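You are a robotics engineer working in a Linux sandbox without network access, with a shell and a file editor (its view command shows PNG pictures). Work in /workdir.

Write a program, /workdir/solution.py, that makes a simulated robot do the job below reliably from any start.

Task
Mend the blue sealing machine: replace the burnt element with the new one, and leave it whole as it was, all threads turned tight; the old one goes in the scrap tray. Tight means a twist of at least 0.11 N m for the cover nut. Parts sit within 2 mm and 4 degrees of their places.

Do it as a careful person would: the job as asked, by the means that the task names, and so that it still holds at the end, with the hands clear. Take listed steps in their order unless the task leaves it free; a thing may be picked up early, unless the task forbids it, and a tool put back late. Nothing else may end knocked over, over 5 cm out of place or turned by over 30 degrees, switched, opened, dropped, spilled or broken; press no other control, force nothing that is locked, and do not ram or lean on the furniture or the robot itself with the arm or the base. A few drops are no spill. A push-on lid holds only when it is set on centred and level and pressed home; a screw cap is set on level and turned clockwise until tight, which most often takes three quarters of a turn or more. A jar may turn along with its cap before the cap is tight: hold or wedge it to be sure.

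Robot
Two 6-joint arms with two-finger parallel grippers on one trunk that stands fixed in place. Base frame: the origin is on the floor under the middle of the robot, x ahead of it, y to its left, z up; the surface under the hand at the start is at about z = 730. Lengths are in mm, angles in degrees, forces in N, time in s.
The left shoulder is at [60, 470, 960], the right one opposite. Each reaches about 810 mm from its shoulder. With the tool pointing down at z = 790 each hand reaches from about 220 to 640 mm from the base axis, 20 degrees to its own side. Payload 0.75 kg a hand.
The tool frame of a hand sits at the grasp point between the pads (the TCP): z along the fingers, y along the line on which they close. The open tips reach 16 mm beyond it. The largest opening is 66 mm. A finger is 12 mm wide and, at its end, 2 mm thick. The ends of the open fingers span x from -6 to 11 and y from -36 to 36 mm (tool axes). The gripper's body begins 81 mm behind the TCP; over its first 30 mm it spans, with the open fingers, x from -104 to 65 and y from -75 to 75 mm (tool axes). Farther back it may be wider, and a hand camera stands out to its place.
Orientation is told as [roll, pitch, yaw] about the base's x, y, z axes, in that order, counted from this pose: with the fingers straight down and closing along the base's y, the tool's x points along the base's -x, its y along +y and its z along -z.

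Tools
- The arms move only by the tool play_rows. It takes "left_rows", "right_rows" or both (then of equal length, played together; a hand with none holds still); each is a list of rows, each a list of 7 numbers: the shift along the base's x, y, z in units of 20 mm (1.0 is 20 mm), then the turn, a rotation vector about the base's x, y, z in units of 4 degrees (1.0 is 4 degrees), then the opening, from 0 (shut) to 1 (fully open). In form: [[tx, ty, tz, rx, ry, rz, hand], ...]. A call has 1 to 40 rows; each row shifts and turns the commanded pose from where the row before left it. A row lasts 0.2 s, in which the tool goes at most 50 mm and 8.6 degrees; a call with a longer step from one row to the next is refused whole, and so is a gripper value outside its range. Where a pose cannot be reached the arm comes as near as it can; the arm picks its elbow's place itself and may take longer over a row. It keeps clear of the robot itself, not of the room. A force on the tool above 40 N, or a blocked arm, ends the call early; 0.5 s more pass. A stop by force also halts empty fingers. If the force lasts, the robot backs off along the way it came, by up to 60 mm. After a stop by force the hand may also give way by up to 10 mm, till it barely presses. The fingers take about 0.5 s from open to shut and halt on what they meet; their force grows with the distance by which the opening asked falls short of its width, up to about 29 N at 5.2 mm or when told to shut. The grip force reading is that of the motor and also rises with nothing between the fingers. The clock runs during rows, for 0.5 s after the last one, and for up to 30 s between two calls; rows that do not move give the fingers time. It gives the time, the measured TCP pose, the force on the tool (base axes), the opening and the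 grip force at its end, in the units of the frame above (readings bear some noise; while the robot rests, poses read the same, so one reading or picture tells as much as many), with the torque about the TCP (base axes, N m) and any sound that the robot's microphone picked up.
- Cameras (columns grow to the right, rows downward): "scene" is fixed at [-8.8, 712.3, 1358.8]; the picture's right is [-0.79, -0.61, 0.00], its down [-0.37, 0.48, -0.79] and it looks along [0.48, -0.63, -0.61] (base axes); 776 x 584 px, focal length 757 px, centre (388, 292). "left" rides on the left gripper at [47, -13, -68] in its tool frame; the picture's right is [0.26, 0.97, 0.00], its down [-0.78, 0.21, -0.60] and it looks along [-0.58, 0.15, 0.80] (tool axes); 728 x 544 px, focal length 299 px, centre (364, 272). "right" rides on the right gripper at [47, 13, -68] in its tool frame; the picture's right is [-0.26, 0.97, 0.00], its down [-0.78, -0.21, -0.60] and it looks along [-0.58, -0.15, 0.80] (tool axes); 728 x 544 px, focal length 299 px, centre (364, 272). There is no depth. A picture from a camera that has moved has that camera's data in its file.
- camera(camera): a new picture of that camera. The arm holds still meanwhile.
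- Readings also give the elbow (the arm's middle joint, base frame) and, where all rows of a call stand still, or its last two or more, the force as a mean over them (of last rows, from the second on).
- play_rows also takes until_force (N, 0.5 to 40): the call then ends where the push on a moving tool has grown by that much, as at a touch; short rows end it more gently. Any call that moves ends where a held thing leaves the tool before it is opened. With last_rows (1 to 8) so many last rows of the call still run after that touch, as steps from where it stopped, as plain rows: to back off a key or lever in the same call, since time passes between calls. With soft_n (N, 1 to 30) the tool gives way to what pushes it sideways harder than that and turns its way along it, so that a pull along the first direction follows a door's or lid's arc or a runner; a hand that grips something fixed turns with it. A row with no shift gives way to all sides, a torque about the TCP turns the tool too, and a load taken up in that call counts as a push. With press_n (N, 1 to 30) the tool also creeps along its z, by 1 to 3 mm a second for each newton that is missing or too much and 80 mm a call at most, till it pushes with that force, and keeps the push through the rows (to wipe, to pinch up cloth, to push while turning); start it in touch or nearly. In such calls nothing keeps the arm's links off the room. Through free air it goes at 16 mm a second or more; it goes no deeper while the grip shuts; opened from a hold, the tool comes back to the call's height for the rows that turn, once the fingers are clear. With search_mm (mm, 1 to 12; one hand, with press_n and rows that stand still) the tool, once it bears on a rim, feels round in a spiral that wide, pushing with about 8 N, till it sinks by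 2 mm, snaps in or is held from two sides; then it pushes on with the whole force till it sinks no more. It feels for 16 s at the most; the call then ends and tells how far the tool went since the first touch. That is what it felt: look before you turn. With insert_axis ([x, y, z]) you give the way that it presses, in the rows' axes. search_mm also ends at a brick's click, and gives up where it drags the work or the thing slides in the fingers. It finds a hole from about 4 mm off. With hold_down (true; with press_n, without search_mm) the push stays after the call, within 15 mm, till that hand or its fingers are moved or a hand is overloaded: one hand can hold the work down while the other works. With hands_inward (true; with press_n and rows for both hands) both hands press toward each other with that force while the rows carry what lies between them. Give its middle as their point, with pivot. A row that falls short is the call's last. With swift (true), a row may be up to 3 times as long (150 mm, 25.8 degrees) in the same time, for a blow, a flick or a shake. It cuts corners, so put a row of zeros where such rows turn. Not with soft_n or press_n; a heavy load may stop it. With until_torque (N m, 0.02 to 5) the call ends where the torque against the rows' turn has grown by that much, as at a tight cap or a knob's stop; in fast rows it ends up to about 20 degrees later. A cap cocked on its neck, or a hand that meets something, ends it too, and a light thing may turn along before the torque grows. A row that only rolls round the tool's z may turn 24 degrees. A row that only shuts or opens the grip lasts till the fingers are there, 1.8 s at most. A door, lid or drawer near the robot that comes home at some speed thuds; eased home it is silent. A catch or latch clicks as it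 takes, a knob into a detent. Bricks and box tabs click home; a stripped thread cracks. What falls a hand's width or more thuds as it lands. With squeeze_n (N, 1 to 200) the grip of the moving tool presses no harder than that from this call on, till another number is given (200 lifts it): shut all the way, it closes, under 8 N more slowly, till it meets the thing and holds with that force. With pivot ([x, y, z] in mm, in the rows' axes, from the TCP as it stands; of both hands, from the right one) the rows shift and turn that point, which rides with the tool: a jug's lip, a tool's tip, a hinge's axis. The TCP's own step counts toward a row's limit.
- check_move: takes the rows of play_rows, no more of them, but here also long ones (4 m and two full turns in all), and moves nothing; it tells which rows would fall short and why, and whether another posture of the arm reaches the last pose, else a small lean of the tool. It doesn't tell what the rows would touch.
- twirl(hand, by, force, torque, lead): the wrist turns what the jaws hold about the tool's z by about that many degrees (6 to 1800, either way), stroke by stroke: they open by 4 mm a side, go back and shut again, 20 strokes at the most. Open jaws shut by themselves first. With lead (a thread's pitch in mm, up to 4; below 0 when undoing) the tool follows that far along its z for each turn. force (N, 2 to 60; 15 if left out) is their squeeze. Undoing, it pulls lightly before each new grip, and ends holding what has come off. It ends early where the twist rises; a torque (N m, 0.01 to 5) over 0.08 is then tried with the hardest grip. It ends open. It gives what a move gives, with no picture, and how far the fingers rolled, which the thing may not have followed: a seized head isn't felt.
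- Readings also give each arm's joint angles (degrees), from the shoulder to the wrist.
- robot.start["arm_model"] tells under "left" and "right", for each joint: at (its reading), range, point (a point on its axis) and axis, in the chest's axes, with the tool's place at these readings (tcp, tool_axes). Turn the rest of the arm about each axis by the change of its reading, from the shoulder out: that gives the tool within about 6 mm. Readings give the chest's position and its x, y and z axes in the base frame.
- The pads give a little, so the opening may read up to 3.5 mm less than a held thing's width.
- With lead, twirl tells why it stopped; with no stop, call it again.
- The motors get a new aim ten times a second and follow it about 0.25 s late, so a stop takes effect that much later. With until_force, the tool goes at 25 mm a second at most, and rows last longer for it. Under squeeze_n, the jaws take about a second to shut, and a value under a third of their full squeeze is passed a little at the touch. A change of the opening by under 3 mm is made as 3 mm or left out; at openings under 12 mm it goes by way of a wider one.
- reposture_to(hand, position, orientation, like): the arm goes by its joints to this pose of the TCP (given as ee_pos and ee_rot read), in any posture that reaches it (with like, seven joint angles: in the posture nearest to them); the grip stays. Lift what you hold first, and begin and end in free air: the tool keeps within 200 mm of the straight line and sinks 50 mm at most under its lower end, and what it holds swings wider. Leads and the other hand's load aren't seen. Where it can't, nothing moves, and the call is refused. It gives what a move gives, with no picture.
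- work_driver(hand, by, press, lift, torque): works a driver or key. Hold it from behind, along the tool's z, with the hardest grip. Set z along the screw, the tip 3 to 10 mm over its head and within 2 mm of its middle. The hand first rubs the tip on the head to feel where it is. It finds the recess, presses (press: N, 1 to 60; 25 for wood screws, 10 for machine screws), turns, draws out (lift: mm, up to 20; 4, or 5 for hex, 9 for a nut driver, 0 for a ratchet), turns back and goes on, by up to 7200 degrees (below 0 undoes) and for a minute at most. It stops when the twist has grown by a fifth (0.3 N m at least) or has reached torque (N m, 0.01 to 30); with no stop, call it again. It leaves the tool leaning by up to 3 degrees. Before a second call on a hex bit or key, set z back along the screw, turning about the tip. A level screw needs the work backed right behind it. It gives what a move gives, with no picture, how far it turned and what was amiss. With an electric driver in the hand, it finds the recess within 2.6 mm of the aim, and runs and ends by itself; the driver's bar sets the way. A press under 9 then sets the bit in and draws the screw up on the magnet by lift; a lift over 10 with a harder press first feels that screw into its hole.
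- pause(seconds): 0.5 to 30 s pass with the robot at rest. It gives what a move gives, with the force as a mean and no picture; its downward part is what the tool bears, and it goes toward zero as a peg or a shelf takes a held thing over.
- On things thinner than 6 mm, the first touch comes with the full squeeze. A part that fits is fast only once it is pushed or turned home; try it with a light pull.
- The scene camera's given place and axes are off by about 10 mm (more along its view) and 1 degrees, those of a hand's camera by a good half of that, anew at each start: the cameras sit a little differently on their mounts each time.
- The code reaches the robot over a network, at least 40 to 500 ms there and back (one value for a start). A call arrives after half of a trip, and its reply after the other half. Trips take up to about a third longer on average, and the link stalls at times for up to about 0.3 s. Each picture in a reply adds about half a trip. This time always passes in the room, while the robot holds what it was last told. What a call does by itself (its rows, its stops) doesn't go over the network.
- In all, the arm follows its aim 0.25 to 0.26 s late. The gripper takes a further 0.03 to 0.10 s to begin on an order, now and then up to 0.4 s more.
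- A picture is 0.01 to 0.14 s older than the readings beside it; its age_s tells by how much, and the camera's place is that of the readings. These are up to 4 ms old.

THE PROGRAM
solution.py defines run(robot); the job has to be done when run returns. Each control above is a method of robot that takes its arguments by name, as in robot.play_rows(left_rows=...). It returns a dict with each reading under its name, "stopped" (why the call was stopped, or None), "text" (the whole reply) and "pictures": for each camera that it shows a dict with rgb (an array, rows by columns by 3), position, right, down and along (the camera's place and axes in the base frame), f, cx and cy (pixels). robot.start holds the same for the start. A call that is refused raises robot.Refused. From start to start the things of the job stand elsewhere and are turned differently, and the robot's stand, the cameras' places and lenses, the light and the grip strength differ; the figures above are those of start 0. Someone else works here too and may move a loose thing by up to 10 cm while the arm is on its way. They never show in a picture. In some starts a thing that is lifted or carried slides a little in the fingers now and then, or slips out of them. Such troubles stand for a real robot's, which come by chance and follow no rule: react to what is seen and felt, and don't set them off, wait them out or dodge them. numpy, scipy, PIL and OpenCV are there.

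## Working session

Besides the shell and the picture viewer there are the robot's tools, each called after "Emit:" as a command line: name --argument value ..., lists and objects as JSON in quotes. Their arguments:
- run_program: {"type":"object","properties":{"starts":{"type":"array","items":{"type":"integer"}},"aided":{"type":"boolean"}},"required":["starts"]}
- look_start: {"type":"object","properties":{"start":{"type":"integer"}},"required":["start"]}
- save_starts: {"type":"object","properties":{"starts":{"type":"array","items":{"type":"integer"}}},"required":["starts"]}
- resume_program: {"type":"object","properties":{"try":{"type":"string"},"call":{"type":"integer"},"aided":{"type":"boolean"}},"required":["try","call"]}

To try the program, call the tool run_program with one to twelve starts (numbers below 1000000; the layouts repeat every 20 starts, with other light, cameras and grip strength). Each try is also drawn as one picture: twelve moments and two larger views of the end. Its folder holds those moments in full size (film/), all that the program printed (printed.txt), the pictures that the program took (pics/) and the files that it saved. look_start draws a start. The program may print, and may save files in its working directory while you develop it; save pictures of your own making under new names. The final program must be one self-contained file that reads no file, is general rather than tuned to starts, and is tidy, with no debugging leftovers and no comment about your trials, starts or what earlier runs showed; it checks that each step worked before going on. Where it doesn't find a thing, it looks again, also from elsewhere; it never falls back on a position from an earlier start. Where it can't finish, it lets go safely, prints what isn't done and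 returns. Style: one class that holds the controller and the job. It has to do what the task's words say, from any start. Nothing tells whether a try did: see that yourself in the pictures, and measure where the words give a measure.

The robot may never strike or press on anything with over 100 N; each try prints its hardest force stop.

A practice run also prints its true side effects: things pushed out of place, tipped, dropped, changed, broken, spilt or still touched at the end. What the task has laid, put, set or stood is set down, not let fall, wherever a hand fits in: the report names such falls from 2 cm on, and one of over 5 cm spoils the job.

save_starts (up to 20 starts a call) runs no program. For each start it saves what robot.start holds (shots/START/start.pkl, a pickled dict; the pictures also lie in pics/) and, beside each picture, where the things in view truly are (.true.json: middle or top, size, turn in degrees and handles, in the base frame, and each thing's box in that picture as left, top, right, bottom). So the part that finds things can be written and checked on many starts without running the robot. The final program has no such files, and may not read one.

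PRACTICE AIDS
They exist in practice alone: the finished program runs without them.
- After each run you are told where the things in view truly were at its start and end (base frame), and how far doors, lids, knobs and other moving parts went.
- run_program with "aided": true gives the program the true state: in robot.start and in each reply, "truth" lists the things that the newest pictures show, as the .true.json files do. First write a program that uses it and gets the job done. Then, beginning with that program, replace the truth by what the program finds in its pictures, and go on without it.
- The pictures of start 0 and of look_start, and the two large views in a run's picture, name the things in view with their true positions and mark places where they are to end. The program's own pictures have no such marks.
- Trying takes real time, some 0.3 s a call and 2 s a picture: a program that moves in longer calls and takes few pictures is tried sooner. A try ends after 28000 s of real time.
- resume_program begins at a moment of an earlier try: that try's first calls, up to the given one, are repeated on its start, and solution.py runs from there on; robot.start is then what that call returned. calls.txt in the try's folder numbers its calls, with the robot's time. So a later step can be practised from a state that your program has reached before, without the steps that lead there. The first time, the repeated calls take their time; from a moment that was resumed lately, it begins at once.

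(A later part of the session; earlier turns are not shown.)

```bash
cd /workdir; sed -n 720,1060p dev/job.py; cat dev/m14.py; cat dev/m0.py
```

```text
            self.look_in_hand(name)
            if "sealer" in self.absent:
                raise RuntimeError("the sealer is not where it was")
            shift = apply(flat((0, 0, 0), 137.5 * attempt), (0.7 * np.sqrt(attempt), 0, 0))[:2]
            if self.lower(name, shift):
                return
            self.press(0)
            self.move(raised(self.where("tool"), entry + 9 - self.height(name)), pace=3)
        raise RuntimeError(f"the {name} does not go on")

    def swing_in(self):
        """Swings the pressed element to and fro, ever wider, so that an end that rides on its post drops over it."""
        self.press(8)
        self.steer([self.aim + WRIST * (1.2 + 0.8 * t) * np.sin(2 * np.pi * t) for t in np.linspace(0, 3, 76)])

    def face_down(self, name):
        """Looks whether the element lies with the brass of its eyelets underneath."""
        self.locate(name)
        view, pose = self.picture(), inverse(self.where("camera")) @ self.where(name)
        spots = [dots((-5, 5), (-95, -81, 81, 95), 4), *(lathe([(4.5, 4)], post, 12) for post in POSTS)]
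        colours = (pixels_at(view["soft"], project(view, apply(pose, points))[None])[0] + 15 for points in spots)
        plain, *eyelets = (np.median(rgb[:, 1] / rgb[:, 2]) for rgb in colours)
        return max(eyelets) < 1.15 * plain

    def turn_over(self, name):
        """Sweeps the element over the sealer, which holds its long end back so that it swings round in the pads."""
        self.fetch(name)
        first, *sweep = (backed(self.where("sealer") @ frame((x, 0, z), turn((0, lean, 0)) @ DOWN), TIP - 2)
                         for x, z, lean in SWEEP)
        self.travel(first)
        self.grip(0, 6)
        self.follow(self.path_through(sweep, 8))
        self.grip(0, 200)
        self.poses[name] = frame(axes=turn((0, 0, 180))) @ self.poses[name]
        self.put(name)
        if self.face_down(name):
            raise RuntimeError(f"the {name} lies face down")

    # ---- the nuts ----

    def rise(self, nut):
        return self.off_home(nut)[2]

    def on_stud(self, nut):
        return np.linalg.norm(self.off_home(nut)[:2]) < 3 and abs(self.rise(nut)) < THREAD + 4

    def nut_grasp(self, nut, yaw=0.0, deep=False):
        """The tool round a nut on its stud: clear of the cover's ridge, or deep with the nut amid the pads."""
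        tips = PLATE + 8 if deep else max(RIDGE_TOP + 1.3, PLATE + self.rise(nut) + 7)
        return self.over((*HOMES[nut][:2, 3], tips + TIP), yaw) @ frame((-2.3 if deep else -1.0, 0, 0))

    def off_axis(self, nut):
        return np.linalg.norm(gap(self.where("tool"), self.where(nut))[:2])

    def wrist_for(self, pose):
        return self.angles_for(pose, self.angles * (1 - WRIST))[5]

    def roll_round(self, nut, pose):
        """Rolls the open fingers round a nut to the turn of a pose, their tips lifted over the cover's ridge."""
        sunk = RIDGE_TOP + TIP - self.where("tool")[2, 3]
        if sunk > 0.5:
            self.move(raised(self.where("tool"), sunk + 1.3), pace=8)
        swing = self.spin * (self.wrist_for(pose) - self.angles[5])
        if abs(swing) > 5 and self.roll(swing, until_torque=SNAGGED):
            raise RuntimeError(f"the fingers caught on something round the {nut}")

    def straddle(self, nut, pose):
        """Brings the open fingers round a nut: from above, unless they are there already."""
        if abs(self.wrist_for(pose) - self.angles[5]) > 95:
            self.roll_round(nut, pose)
        if self.off_axis(nut) > 3 and gap(pose, self.where("tool"))[2] > 8:
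            self.settle(raised(pose, self.where(nut)[2, 3] + 21 + TIP - pose[2, 3]), (2, 1.5, 2))
        self.settle(pose, (1.1, 1.5, 1), tries=6)

    def clasp(self, nut, pose, squeeze):
        self.straddle(nut, pose)
        self.grip(0, squeeze)
        if self.sense("width") < GRIPS["nut"][1] - 3.5:
            raise RuntimeError(f"the fingers missed the {nut}")

    def let_nut_go(self, nut, opening):
        """Opens the fingers; if they have crept off the nut's axis, lifts them clear of it."""
        self.press(0)
        self.grip(opening)
        if self.off_axis(nut) > 4.5:
            self.move(raised(self.where("tool"), 18), pace=8)

    def see_nut(self, nut):
        """Looks at a nut between the open fingers, and so at how high it stands."""
        self.poses[nut] = raised(HOMES[nut], self.rise(nut))
        self.roll_round(nut, self.nut_grasp(nut))
        if self.look(nut, (0, 0.5, 1, 0, 0, 0)):
            return
        self.locate("sealer")
        self.travel(raised(self.nut_grasp(nut), 15), 30.0)
        if not self.look(nut, (0, 0.5, 3, 0, 0, 0)):
            self.lose(nut)
            raise RuntimeError(f"the {nut} is not on its stud")

    def stroke(self, nut, by, behind):
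        """Spins a free nut, gripping lightly unless it is behind, and bearing against any creep of the sealer."""
        crept = (self.where(nut) - HOMES[nut])[:2, 3]
        yaw = -self.spin * self.wrist_for(self.nut_grasp(nut)) - by / 2
        self.clasp(nut, self.nut_grasp(nut, yaw), 8 + 5 * float(np.clip(behind - 1, 0, 2)))
        self.press(5.5, -3 * crept / max(np.linalg.norm(crept), 6))
        if self.roll(by, until_torque=SNAGGED):
            raise RuntimeError(f"the fingers caught on something round the {nut}")
        self.let_nut_go(nut, 30.0)
        self.see_nut(nut)

    def wrench(self, nut, by, pace, **options):
        """Turns a nut a little with the hardest grip; tells whether the torque stopped it."""
        self.clasp(nut, self.nut_grasp(nut, -by / 2, deep=True), 200)
        self.press(0)
        stopped = self.roll(by, pace, **options)
        self.let_nut_go(nut, 27.0)
        return "torque" in (stopped or "")

    def go_to_nut(self, nut):
        self.locate("sealer")
        self.travel(raised(self.nut_grasp(nut), 15), 30.0)
        self.see_nut(nut)

    def unscrew(self, nut):
        """Breaks a nut loose and spins it up till it stands free on the end of its thread."""
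        self.attach(nut, "sealer")
        self.go_to_nut(nut)
        spun = self.rise(nut) - 0.6
        if spun < 1:
            self.wrench(nut, 70, 6)
            self.move(self.nut_grasp(nut))
            self.grip(30.0)
            spun = 0
        for _ in range(12):
            self.stroke(nut, STROKE, spun - self.rise(nut))
            spun += 0.9 * PITCH
            if spun > THREAD and self.rise(nut) > THREAD - 0.8 * (spun - THREAD):
                return
        raise RuntimeError(f"the {nut} does not come loose")

    def tighten(self, nut):
        """Spins a nut down to just above its seat, then turns it till the torque rises and the pads slip."""
        if self.on_stud(nut) and (self.carriers[nut] == "sealer" or self.rise(nut) < THREAD - 1.5):
            self.attach(nut, "sealer")
            self.go_to_nut(nut)
            left = self.rise(nut) - 1
        else:
            self.fetch(nut)
            self.insert(nut)
            self.let_nut_go(nut, 30.0)
            self.attach(nut, "sealer", self.where("sealer") @ raised(HOMES[nut], THREAD))
            self.see_nut(nut)
            left = THREAD
        while (rise := max(left, self.rise(nut) - 2)) > 0.6:
            if left < -4:
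                self.lose(nut)
                raise RuntimeError(f"the {nut} does not go down")
            by = min(STROKE, 360 * (rise - 0.3) / PITCH)
            self.stroke(nut, -by, self.rise(nut) - max(left, 1))
            left -= by / 360 * PITCH
        self.grip(27.0)
        if not any(self.wrench(nut, -80, 3, until_torque=TIGHT) for _ in range(20)):
            raise RuntimeError(f"the {nut} does not get tight")
        for _ in range(2):
            self.wrench(nut, -24, 1)
        self.move(raised(self.where("tool"), 20), pace=8)
        self.check_home(nut)

    # ---- the job ----

    def check_home(self, name):
        """Looks from above whether a part sits in its place."""
        self.attach(name, "sealer", self.where("sealer") @ HOMES[name])
        place = apply(self.where("sealer"), HOMES[name][:3, 3] * (0, 0.5, 0))
        for yaw in (0, -45):
            view = self.view_from(place, TRAVEL_Z, yaw)
            if self.look(name, SEATED[kind(name)], view, 0.45 if kind(name) in ROUND else 0.75):
                if abs(self.off_home(name)[2]) < 2.5 and tilt_of(self.poses[name]) < 2:
                    return
        self.lose(name)
        raise RuntimeError(f"the {name} does not sit in its place")

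    def survey(self, name):
        """Finds the new element, and notes the two blocks that bear it as things in the hand's way."""
        self.locate(name)
        if self.where(name)[2, 3] > 10:
            self.attach("blocks", "board", self.where(name))

    def park(self, name):
        """Takes a part off the sealer and sets it down on the board."""
        if not self.lies(name):
            if name in NUTS and self.on_stud(name):
                self.unscrew(name)
            self.room_for(name)
            self.pick(name)
            self.put(name)
            if not self.look(name):
                self.locate(name)
        if not self.lies(name):
            raise RuntimeError(f"the {name} does not lie on the board")

    def in_tray(self, name):
        """Looks whether a part lies in the tray, which is made its room."""
        self.locate("tray")
        self.rooms[name] = self.where("tray") @ frame((0, 0, 4))
        if self.carriers[name] == "board":
            self.locate(name)
        ends = apply(inverse(self.where("tray")) @ self.where(name), dots((0,), (-98, 98), 0))
        return (np.abs(ends) < (36, 125, 9)).all()

    def scrap(self, name):
        if not self.in_tray(name):
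            self.pick(name)
            self.in_tray(name)
            self.put(name)
            if not self.in_tray(name):
                raise RuntimeError(f"the {name} is not in the tray")

    def fit(self, name):
        """Takes a part up and sets it on its pins; a cap is pressed till it snaps."""
        if name == "cover" and self.lies(name):
            self.travel(self.over((0, 20, 135), -90), 66.0)
            if not self.look():
                self.locate("sealer")
        if name == NEW:
            self.rooms.setdefault(name, self.where(name))
            if self.face_down(name):
                self.turn_over(name)
        self.fetch(name)
        self.replies = ""
        self.insert(name)
        if name == NEW:
            self.swing_in()
        for force in (14, 20, 26) if name in CAPS else ():
            self.press(force)
            if "snap" in self.replies:
                break
        self.release(name, "sealer", self.where("sealer") @ HOMES[name])
        self.check_home(name)
        if name in CAPS and self.replies.rfind("snap") <= self.replies.rfind("pop"):
            raise RuntimeError(f"the {name} did not snap on")

    def inspect(self, name):
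        """A last look at the tray and at every outer part of the sealer."""
        self.scrap(OLD)
        self.locate(name)
        view = self.picture()
        for part in (*NUTS, *CAPS, "cover"):
            if not self.look(part, SEATED[kind(part)], view):
                self.check_home(part)

    def recover(self):
        """After a mishap: lifts the hand clear, sets down what it holds and finds what is lost."""
        if not self.hand:
            return
        self.dropped()
        held = self.holding()
        if held in self.rooms and np.linalg.norm(gap(self.where(held), self.rooms[held])[:3]) < 50:
            del self.rooms[held]
        self.press(0)
        if not self.holding() and self.opening == 0:
            self.grip(min(self.sense("width") + 8, 66))
        self.reach(self.lifted(self.where("tool"), TRAVEL_Z), pace=10)
        if not self.dropped() and self.holding():
            self.put(self.holding())
        for name in HOMES:
            if name in self.poses and name not in self.carriers:
                self.locate(name)

    def attempt(self, action, *arguments):
        """Does something; gives what went wrong, if anything."""
        try:
            action(*arguments)
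        except (RuntimeError, ValueError, LookupError, self.robot.Refused) as mishap:
            return str(mishap)
        return None

    def run(self):
        """Takes the steps in order; after a mishap it recovers and takes that step again."""
        mishaps = []
        while self.todo and len(mishaps) < 6:
            step, name = self.todo[0]
            mishap = (mishaps and self.attempt(self.recover)) or self.attempt(getattr(self, step), name)
            if mishap:
                mishaps.append(mishap)
            else:
                mishaps, self.todo = [], self.todo[1:]
        if self.todo:
            if self.attempt(self.recover) and self.holding():
                self.attempt(self.put, self.holding(), self.source)
            print(f"Stopped because {mishaps[-1]}. Not done:", "; ".join(" ".join(step) for step in self.todo))
        else:
            self.attempt(self.travel, self.over((-20, 0, 240)))
            print("The sealer is mended.")

def resumed(robot):
    import glob
    for f in glob.glob("/workdir/runs/*/*.pkl"):
        if "/look" in f or not any(w in f for w in WANT):
            continue
        d = _pickle.load(open(f, "rb"))
        now = d["state"]["now"]
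        if abs(now["t"] - robot.start["t"]) < 3 and np.linalg.norm(np.subtract(now[d["state"]["hand"] + "_ee_pos"], robot.start[d["state"]["hand"] + "_ee_pos"])) < 2:
            print("resumed", f)
            return Dev(robot, f[len("/workdir/runs/"):-4])
    raise SystemExit("no checkpoint")


WANT = ["076_start508/mishap2."]


def run(robot):
    d = resumed(robot)
    print(d.attempt(d.recover))
    d.todo = d.todo[:2]
    d.run()


def run(robot):
    Dev(robot).run()
```

```bash
cd /workdir; cat dev/debug.py | head -150; ls runs/080_start724 | head -40; grep -n "cap 2" runs/080_start724/log.txt | head -30
```

```text
import os as _os
import pickle as _pickle
import traceback as _traceback
from PIL import Image as _Image
np.set_printoptions(precision=2, suppress=True, linewidth=200)
_log = None


def log(*a):
    global _log
    _log = _log or open("log.txt", "w", buffering=1)
    print(*a, file=_log)


class Counted:
    def __init__(self, robot, calls=0):
        self._robot, self.calls, self.start, self.Refused = robot, calls, robot.start, robot.Refused
        self.truth = {}

    def __getattr__(self, name):
        def call(**k):
            self.calls += 1
            reply = getattr(self._robot, name)(**k)
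            if reply.get("truth"):
                self.truth = reply["truth"]
            skip = ("stops so far", "t:", "left_", "right_", "chest", "left joints", "right joints")
            text = " | ".join(l for l in reply["text"].split("\n") if l.strip() and not l.startswith(skip))
            if text and name != "camera":
                log(f"   [{self.calls}] {text[:300]}")
            return reply
        return call


def draw(view, bodies, placed, scale=2):
    image = cv2.resize(view["rgb"], None, fx=scale, fy=scale, interpolation=cv2.INTER_CUBIC).clip(0, 255).astype(np.uint8)
    scene = [(s, p) for b, p in zip(bodies, placed) for s in b]
    for shape, pose in scene:
        if shape["colour"]:
            for p in outline(view, shape, pose, scene)[1]:
                cv2.circle(image, tuple(np.rint(((p + .5) * scale - .5) * 16).astype(int)), 10, (0, 255, 0), -1, cv2.LINE_AA, 4)
    return image


class Dev(Mender):
    shots = 0
    trace = False

    def __init__(self, robot, state=None):
        if state is None:
            super().__init__(Counted(robot))
        else:
            d = _pickle.load(open("/workdir/runs/" + state + ".pkl", "rb"))
            self.__dict__.update(d["state"])
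            self.robot = Counted(robot, d.get("calls", 0))
            Dev.shots = d.get("shots", 0)
            self.__dict__.setdefault("rooms", {})
            self.__dict__.setdefault("sag", SAG)
            self.__dict__.setdefault("adrift", True)
            self.__dict__.setdefault("absent", set())
            self.__dict__.setdefault("tried", [])
            self.ranges = np.array(robot.start["arm_model"][self.hand]["range"])[JOINTS] if "arm_model" in robot.start else np.array([[-175, 175], [-104, 70], [2, 178], [-175, 175], [-105, 126], [-175, 175]])
            self.todo = [t for t in self.todo if not (t[0] == "fit" and t[1] in NUTS)]

    def truth(self, name):
        return [t["centre"] + [t["yaw"], t["tilt"]] for t in self.robot.truth if name in t["name"] and "yaw" in t and "centre" in t]

    def say(self, tag=""):
        tool = self.where("tool")
        rel = inverse(self.where("sealer")) @ tool
        log(f"{tag} [{self.robot.calls}] t={self.now['t']} p={rel[:3, 3]} yaw={yaw_of(rel):.1f} tilt={np.degrees(rel[:2, 2])} F={self.sense('contact_force')} M={self.sense('moment')} w={self.sense('width')} g={self.sense('gripper_force')} lag={self.aim - self.angles - SAG} sag={self.sag - SAG} q={self.angles.round().astype(int)}")

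    def steer(self, aims, rest=2, **options):
        stopped = super().steer(aims, rest, **options)
        if "sealer" in self.poses and hasattr(self, "angles"):
            self.say("      .")
        return stopped

    def state(self):
        state = {k: v for k, v in self.__dict__.items() if k not in ("robot", "now", "replies")}
        state["replies"] = ""
        state["now"] = {k: v for k, v in self.now.items() if k not in ("pictures", "truth")}
        return state

    def dump(self, name, **more):
        _pickle.dump({"state": self.state(), "calls": self.robot.calls, "shots": Dev.shots, **more}, open(name + ".pkl", "wb"))

    def checkpoint(self, name):
        self.dump(name)
        log("== checkpoint", name, self.robot.calls, self.now["t"])

    def keep(self, view, **more):
        Dev.shots += 1
        slim = {k: v for k, v in view.items() if k not in ("rgb", "soft")}
        jpg = cv2.imencode(".jpg", view["rgb"].clip(0, 255).astype(np.uint8), [cv2.IMWRITE_JPEG_QUALITY, 96, cv2.IMWRITE_JPEG_SAMPLING_FACTOR, cv2.IMWRITE_JPEG_SAMPLING_FACTOR_444])[1]
        self.dump(f"look{Dev.shots:03d}", view=slim, jpg=jpg, truth=self.robot.truth, **more)

    quiet = False

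    def fit_view(self, view, doubts, covariance=None, reaches=(6, 4, 3)):
        steps, covariance, outlines = super().fit_view(view, doubts, covariance, reaches)
        if not Dev.quiet:
            layout = self.layout(steps)
            self.keep(view, doubts=doubts, x=np.ravel(list(steps.values())), placed=[inverse(layout["camera"]) @ layout[n] for n in self.bodies()])
            log(f"look {Dev.shots} [{self.robot.calls}]", " ".join(f"{n}:{share_found(*outlines[n]):.2f}/{outlines[n][0].sum():.0f}{s[np.array(doubts[n]) > 0]}" for n, s in steps.items()))
        return steps, covariance, outlines

    def best_fit(self, name, carrier, poses, doubt, view):
        Dev.quiet = True
        best = super().best_fit(name, carrier, poses, doubt, view)
        Dev.quiet = False
        pose = best[1] if best[1] is None else self.where(carrier) @ best[1]
        self.keep(view, spot=(name, (best[0], pose)))
        log(f"spot {Dev.shots} [{self.robot.calls}] {name} in {carrier} of {len(poses)} {best[0]:.2f}", pose is not None and f"{pose[:3, 3]} yaw {yaw_of(pose):.1f} tilt {tilt_of(pose):.1f}")
        return best

    def sight_sealer(self, *a):
        r = super().sight_sealer(*a)
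        log("sight", r[0], r[1][:3, 3], yaw_of(r[1]))
        return r

    def truths(self):
        short = {"new element": "new", "non-stick cover": "cover", "terminal cap": "cap", "cover nut": "nut", "burnt element": "old", "blue sealing machine": "sealer", "scrap tray": "tray"}
        return " ".join(f"{short[t['name']]}({','.join(str(int(v)) for v in t['centre'])};{t['yaw']:.0f};{t['tilt']:.0f})" for t in self.robot.truth if t["name"] in short and "yaw" in t and "centre" in t)

    def attempt(self, action, *arguments):
        def wrapped(*a):
            try:
                action(*a)
            except Exception as mishap:
                self.mishaps = getattr(self, "mishaps", 0) + 1
                log("== MISHAP", action.__name__, a, repr(mishap), " <- ".join(f.name for f in _traceback.extract_tb(mishap.__traceback__)[::-1]))
                log("   truth", self.truths())
                print(f"mishap t={self.now['t']:.0f} call {self.robot.calls}", action.__name__, *[x for x in a if isinstance(x, str)], str(mishap)[:90])
                self.checkpoint(f"mishap{self.mishaps}")
                raise
        result = super().attempt(wrapped, *arguments)
        if not result and self.todo and action.__name__ == self.todo[0][0]:
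            log("   truth", self.truths())
            todo, self.todo = self.todo, self.todo[1:]
            self.checkpoint("_".join(todo[0]).replace(" ", ""))
            self.todo = todo
        return result

    def see_nut(self, nut):
        super().see_nut(nut)
        log(f"   rise {self.rise(nut):.2f}", self.truth("cover nut"), self.truth("blue"))

    def wrench(self, nut, by, pace, **options):
calibrate_arm.pkl
calls.txt
film
film.png
locate_tray.pkl
log.txt
look001.pkl
look002.pkl
look003.pkl
look004.pkl
look005.pkl
look006.pkl
look007.pkl
look008.pkl
look009.pkl
look010.pkl
look011.pkl
look012.pkl
look013.pkl
look014.pkl
look015.pkl
look016.pkl
look017.pkl
look018.pkl
look019.pkl
look020.pkl
look021.pkl
look022.pkl
look023.pkl
look024.pkl
look025.pkl
look026.pkl
look027.pkl
look028.pkl
look029.pkl
look030.pkl
look031.pkl
look032.pkl
look033.pkl
look034.pkl
359:== MISHAP park ('cap 2',) RuntimeError('a move was stopped in row 4 (left hand): the force on the tool passed its limit at 40 N (the readings are from after the stop); the commanded pose is now the measured one') move <- travel <- put <- park <- wrapped
380:spot 72 [333] cap 2 in board of 2 0.84 [-20.86 -72.41  59.72] yaw -0.0 tilt 0.0
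381:look 73 [333] board:0.20/226[-0.47 -0.04  0.01] sealer:0.10/198[-3.21 -2.79 -0.22] cap 2:0.84/28[-0.07 -0.15 -0.  ]
383:look 74 [335] board:0.23/205[-0.49 -0.04  0.06] sealer:0.13/177[-2.12  2.29 -0.21] cap 2:0.85/28[0.3  1.24 0.  ]
385:look 75 [337] board:0.27/177[ 3.38 -0.2   0.31] sealer:0.15/131[6.44 3.84 0.25] cap 2:0.61/46[-0.44 -1.41  0.19]
389:look 76 [341] board:0.23/167[ 2.59 -0.07  0.16] sealer:0.14/120[4.37 6.41 1.01] cap 2:0.46/47[4.39 0.3  0.12]
391:== MISHAP park ('cap 2',) RuntimeError('something is in the way') move <- settle <- approach <- pick <- park <- wrapped
397:look 77 [346] board:0.20/229[-0.04 -0.08 -0.05] sealer:0.10/201[-5.37  0.73 -0.3 ] cap 2:0.92/28[-4.54 -0.07  0.04]
399:look 78 [348] board:0.30/168[ 3.86 -0.4   0.28] sealer:0.13/122[4.   4.06 0.43] cap 2:0.77/46[-0.39 -1.35  0.28]
403:look 79 [352] board:0.22/167[ 2.76 -0.26  0.15] sealer:0.13/119[4.97 3.33 0.72] cap 2:0.47/47[ 1.03 -0.93  0.18]
405:== MISHAP park ('cap 2',) RuntimeError('something is in the way') move <- settle <- approach <- pick <- park <- wrapped
411:look 80 [357] board:0.16/202[-0.07  0.01 -0.01] sealer:0.04/175[ 2.28 -2.95 -0.64] cap 2:0.88/27[-0.92 -0.81  0.  ]
413:look 81 [359] board:0.18/192[ 4.28 -0.41  0.02] sealer:0.00/158[-2.18  0.02 -0.64] cap 2:1.00/34[-1.87 -0.38  0.26]
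417:look 82 [363] board:0.23/177[ 4.33 -0.44  0.07] sealer:0.04/143[-4.58 -1.11 -1.74] cap 2:1.00/34[ 0.12 -0.27  0.25]
421:look 83 [367] board:0.18/171[ 2.19 -0.21  0.01] sealer:0.06/135[-4.43 -1.02 -1.66] cap 2:0.61/36[0.21 1.08 0.12]
428:== MISHAP park ('cap 2',) RuntimeError('the cap 2 does not come free') pick <- park <- wrapped
```

```bash
cd /workdir; cat dev/model.py
```

```text
# ---- the things of the job and the arm ----

# The sealer's frame lies on the work board under the middle of its body, y away from the hinge, z up.
# A part's frame lies in the middle of its underside, y along its length. The robot's trunk is in the base frame.
BOARD_Z = 740.0
DECK, PLATE, BED, STRIP = 57.0, 59.0, 63.0, 67.0
RIDGE_TOP, STUD_TOP, POST_TOP = 70.0, 71.5, 75.0
THREAD, PITCH = 6.0, 1.0
STUDS = [(-28.0, 42.0), (28.0, -42.0)]
POSTS = [(0.0, 88.0), (0.0, -88.0)]
NUTS, CAPS, ELEMENTS = ("nut 1", "nut 2"), ("cap 1", "cap 2"), ("old element", "new element")
OLD, NEW = ELEMENTS
HOMES = {**{nut: frame((*stud, PLATE)) for nut, stud in zip(NUTS, STUDS)},
         **{cap: frame((*post, STRIP)) for cap, post in zip(CAPS, POSTS)},
         "cover": frame((0, 0, DECK)), OLD: frame((0, 0, BED)), NEW: frame((0, 0, BED))}

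BODY = box((-40, -135, 0), (40, 135, DECK), 4)
EYELETS = [lathe([(5.75, 3.9), (5.75, 4)], post, 24) for post in POSTS]
TIP = 16.0
FINGER_END = np.array([(-2.15, 0.26, TIP), (7.75, 0.26, TIP), (8.15, 1.5, TIP), (-2.15, 1.5, TIP),
                       (-5.45, 0.26, -14), (10.25, 0.26, -14), (14.45, 13.75, -14), (-5.45, 13.75, -14)])
FINGER_ROOT = np.array([*FINGER_END[4:], (-20, 0.26, -60), (15, 0.26, -60), (27, 36, -45), (-11, 36, -45)])
FINGER_LINK = np.array(box((-14, 8, -70), (12, 62, -24)))
FINGERS = {"finger 0": -1, "finger 1": 1}
SHAPES = {
    "sealer": [
        solid(BODY, "blue", lambda x, y, z: (z > 8) & (abs(y) > 75)),
        solid(BODY, "blue", lambda x, y, z: (z > 8) & (abs(y) <= 75), hides=False, under=("cover",)),
        solid(box((-21, -137, DECK), (21, -115, 109))),
        solid(box((-16, -365, 86), (16, -115, 116))),
        solid(box((-8, -325, 110), (8, -180, 134))),
        solid(box((-51, -102, 18), (-40, -78, 42))),
        solid(box((-4.3, -98, BED - 1), (4.3, 98, BED)), "not blue", under=ELEMENTS),
        *(solid(lathe([(2.4, BED), (2.4, 72), (1.3, POST_TOP)], post, 20), "brown", lambda x, y, z: z > BED + 1,
                under=ELEMENTS, spacing=1) for post in POSTS),
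        *(solid(lathe([(3, DECK), (3, STUD_TOP - 0.7), (2.3, STUD_TOP)], stud, 20), "not blue",
                lambda x, y, z: z > DECK + 3, under=("cover",), spacing=1) for stud in STUDS)],
    "nut": [solid(lathe([(10.75, 4.8), (11.15, 5.3), (11.15, 16.3), (10.75, 17)]), "any"),
            solid(lathe([(3.1, 16.9), (3.1, 17)], sides=20), "dark", hides=False, spacing=1)],
    "cap": [solid(lathe([(7.65, 0), (7.97, 13.7), (7.1, 15)]), "red")],
    "cover": [
        solid(box((-38, -70, 0), (38, 70, 2)), "steel", lambda x, y, z: (abs(x) > 13) & (abs(x) < 35)),
        solid(box((-38, -70, 0), (38, 70, 2)), "steel", lambda x, y, z: abs(x) > 37, hides=False, under=("cover",)),
        solid(box((-11, -70, 2), (11, 70, RIDGE_TOP - DECK)), "brown", lambda x, y, z: (z > 12.9) & (abs(y) < 69)),
        *(solid(lathe([(3.8, 0.9), (3.8, 1.1)], stud, 24), "any", hides=False, under=("cover",), spacing=1)
          for stud in STUDS)],
    "old": [solid(box((-7, -98, 0), (7, 98, 4)), "dark", under=(OLD,)),
            *(solid(eyelet, "yellow", hides=False, under=CAPS, spacing=2.5) for eyelet in EYELETS)],
    "new": [solid(box((-7, -98, 0), (7, 98, 4))),
            solid(box((-7, -98, 3.9), (7, 98, 4)), "pale", hides=False, under=("cover",)),
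            *(solid(eyelet, "not pale", hides=False, under=CAPS) for eyelet in EYELETS),
            *(solid(lathe([(2.85, 3.9), (2.85, 4)], post, 20), "dark", hides=False, under=(NEW,), spacing=0.7)
              for post in POSTS)],
    "blocks": [solid(box((-5, y - 5, -14), (5, y + 5, -0.5))) for y in (-60, 60)],
    "trunk": [solid(box((-200, -700, BOARD_Z), (180, 700, 850)), spacing=100)],
    "tray": [solid([p for x in (-30, 30) for y in (-115, 115) for p in lathe([(10, 0), (10, 22)], (x, y), 16)],
                   "yellow", lambda x, y, z: z > 21, hides=False),
             solid(box((-35, -120, 0), (35, 120, 4)))],
    **{finger: [solid(FINGER_END * (1, side, 1), "dark", lambda x, y, z: (z > -13.9) & ((x > 0) | (abs(y) < 0.3))),
                solid(FINGER_ROOT * (1, side, 1)), solid(FINGER_LINK * (1, side, 1))]
       for finger, side in FINGERS.items()},
}
# Points on and round an element.
MIDDLE, FLANKS = dots((-4, 4), range(-75, 76, 15), 4), dots((-13, 13), range(-90, 91, 20), 4)
ENDS, BEYOND = dots((-4, 4), (-78, 78), 4), dots((-3, 3), (-104, 104), 4)
# For each kind of thing: colours, and points in its frame that show them.
MARKS = {
    "whole sealer": [("blue", dots((-30, -18, 18, 30), (-105, -85, 80, 95, 110, 125), DECK)),
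                     ("blue", dots((-12, 12), (-135, -150, -165, -180), 100)),
                     ("not blue", dots((-20, 0, 20), (-50, -25, 0, 25, 50), 65) + dots((0,), (230, 260), 65)),
                     ("red", dots((0,), (-88, 88), 78))],
    "sealer": [("blue", dots((-34, -20, 20, 34), (-108, -90, 80, 104, 128), DECK)), ("not blue", rim(50, 145, DECK))],
    "nut": [("grey", lathe([(7, 17)], sides=12)), ("not grey", lathe([(21, 17)], sides=16))],
    "cap": [("red", lathe([(4, 15)], sides=8)), ("not red", lathe([(17, 15)], sides=16))],
    "cover": [("grey", dots((-33, -18, 18, 33), range(-64, 65, 16), 2)), ("not grey", rim(45, 77, 2)),
              ("brown", dots((-6, 6), range(-64, 65, 16), 13))],
    "old": [("dark", MIDDLE), ("not dark", FLANKS), ("dark", ENDS), ("not dark", BEYOND), ("not yellow", MIDDLE)],
    "new": [("pale", MIDDLE), ("not pale", FLANKS), ("pale", ENDS), ("not pale", BEYOND + dots((0,), (-88, 88), 4))],
    "tray": [("yellow", rim(32, 117, 20)), ("not yellow", rim(50, 135, 20))],
}
WOOD = np.array([168.0, 148.0, 112.0])
TWINS = {name: other for pair in (NUTS, CAPS, ELEMENTS) for name, other in (pair, pair[::-1])}

# For each kind of part: the grasp point in its frame, its width and the opening to come with.
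GRIPS = {"nut": ((2, 0, 22), 22.5, 32), "cap": ((0, 0, 19), 16, 27), "cover": ((0, 0, 21), 22, 34),
         "old": ((0, 0, 13.5), 14, 26), "new": ((0, 48, 13.5), 14, 26)}
# Heights of a part's underside: where it meets the tips of its pins, and where it comes to rest on them.
SEATS = {"nut": (STUD_TOP - 0.8, PLATE + THREAD), "cap": (POST_TOP, STRIP), "cover": (STUD_TOP, DECK),
         "new": (POST_TOP, BED)}
STROKE = 334.0  # the wrist's longest turn
TIGHT, SNAGGED = 0.12, 0.3  # N m: of a tight nut, and of fingers that meet something as they roll
# Where the hand cannot come square to a part, it leans along it; over the cover's ridge it may also lean across.
LEAN, ACROSS = 22.0, (9, -9, 18, -18)
# The way of the pads across the sealer that turns an element over: x, z and the hand's lean.
SWEEP = [(-163, 135, 45), (-143, 135, 45), (-113, 162, 30), (-78, 181, 15), (-40, 188, 0), (22, 163, 0), (68, 118, 0),
         (75, 68, 0)]
TRAVEL_Z = 145.0
REACH = (260.0, 560.0)  # level distances from the shoulder at which the hand works well
# Places round the sealer from which the board is looked over.
LOOKOUTS = [(-165, 40), (-10, 240), (-110, -330), (-90, 60), (-110, -130), (-110, 260), (70, 100), (70, -150)]
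STEPS = [("calibrate", "arm"), ("locate", "tray"), ("survey", NEW),
         *(("park", name) for name in (*NUTS, "cover", *CAPS)), ("scrap", OLD),
         *(("fit", name) for name in (NEW, *CAPS, "cover")), *(("tighten", nut) for nut in NUTS), ("inspect", "sealer")]

# The arm: which of the seven readings are joints, and per joint the range left spare, its dead band,
# the lead that bears the arm's weight (all degrees) and its stiffness (N m a radian).
DOWN = np.diag([-1.0, 1.0, -1.0])
JOINTS = [0, 1, 3, 4, 5, 6]
SPARE = np.array([3, 3, 3, 3, 3, 10])
FRICTION = np.array([0.22, 0.65, 0.35, 0.25, 0.12, 0.42])
SAG = np.array([0.0, -0.68, -0.5, 0.0, 0.0, 0.0])
STIFFNESS = np.array([43.0, 265.0, 250.0, 10.0, 37.0, 10.4])
FOLDED = [0, -15, 0, 108, 0, 87, 0]  # the readings of an arm that stands aside
WRIST = np.eye(6)[5]
STILL = np.zeros(6)

# How far a body may be from where it is believed to be: mm along, and degrees about, its own axes.
LEVEL = (0, 0, 1.2, 0.3, 0.3, 0)
SLID = (2.5, 2.5, 0, 0, 0, 1.0)
PLAY = (0.6, 0.6, 0, 0, 0, 0.3)
ROUND = ("nut", "cap")
STRIPS = ("old", "new")
LOOSE = {**dict.fromkeys(ROUND, (3, 3, 0.3, 0, 0, 0)), **dict.fromkeys(STRIPS, (3, 3, 1, 0, 0, 1.5)),
         "cover": (3, 3, 0.3, 0, 0, 1.5), "tray": (4, 4, 0.3, 0, 0, 2), "sealer": SLID}
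ASKEW = {**dict.fromkeys(STRIPS, (3, 3, 2, 1.5, 0, 1.5)), "cover": (3, 3, 2, 1.5, 1.5, 1.5)}
HELD = {**dict.fromkeys(ROUND, (2, 0.3, 1, 0, 0, 0)), **dict.fromkeys((*STRIPS, "cover"), (0.5, 2, 1, 1, 0.3, 0.5))}
SLIPPED = {**dict.fromkeys(ROUND, (5, 0, 4, 0, 4, 0)), **dict.fromkeys((*STRIPS, "cover"), (0, 5, 3, 4, 0, 0))}
SEATED = {"nut": (0.3, 0.3, 2, 0, 0, 0), "cap": (0.3, 0.3, 2, 0, 0, 0), "cover": (1, 1, 1, 0.5, 0.5, 0.6),
          "new": (0.4, 0.4, 1, 1, 0, 0.2)}
# The ways in which a thing that is sought may lie: how high over the ground, and how far from that it may be.
LYING = {**dict.fromkeys(ROUND, [(0, (4, 4, 5, 0, 0, 0))]),
         **dict.fromkeys(STRIPS, [(0, (4, 6, 2, 0, 0, 2)), (14, (4, 6, 2, 0, 0, 2)), (5, (4, 6, 8, 4, 0, 2))]),
         **dict.fromkeys(("tray", "sealer"), [(0, (6, 6, 2, 0, 0, 2))]),
         "cover": [(0, (6, 6, 2, 0, 0, 3)), (0, (6, 6, 8, 5, 5, 3))]}


def kind(name):
    return name if name in SHAPES else name.split()[0]


def upright(position, yaw=0.0):
    """Pose of the tool pointing straight down."""
    return flat(position, yaw) @ frame(axes=DOWN)


def half_size(name):
    return np.abs(SHAPES[kind(name)][0]["corners"][:, :2]).max(0)


def hand_points(opening):
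    """Points over the fingers and the gripper's body, in the tool's frame."""
    finger = [corners[:4] + share * (corners[4:] - corners[:4])
              for corners in (FINGER_END, FINGER_ROOT) for share in np.linspace(0, 1, 9)]
    link = dots((-18, 18), (0, 8, 17, 26), -16) + dots((-18, 18), (34, 42), -35)
    finger = np.vstack([*finger, link]) + (0, opening / 2, 0)
    return np.vstack([finger, finger * (1, -1, 1), dots(np.linspace(-104, 65, 12), np.linspace(-75, 75, 11), -81)])
```

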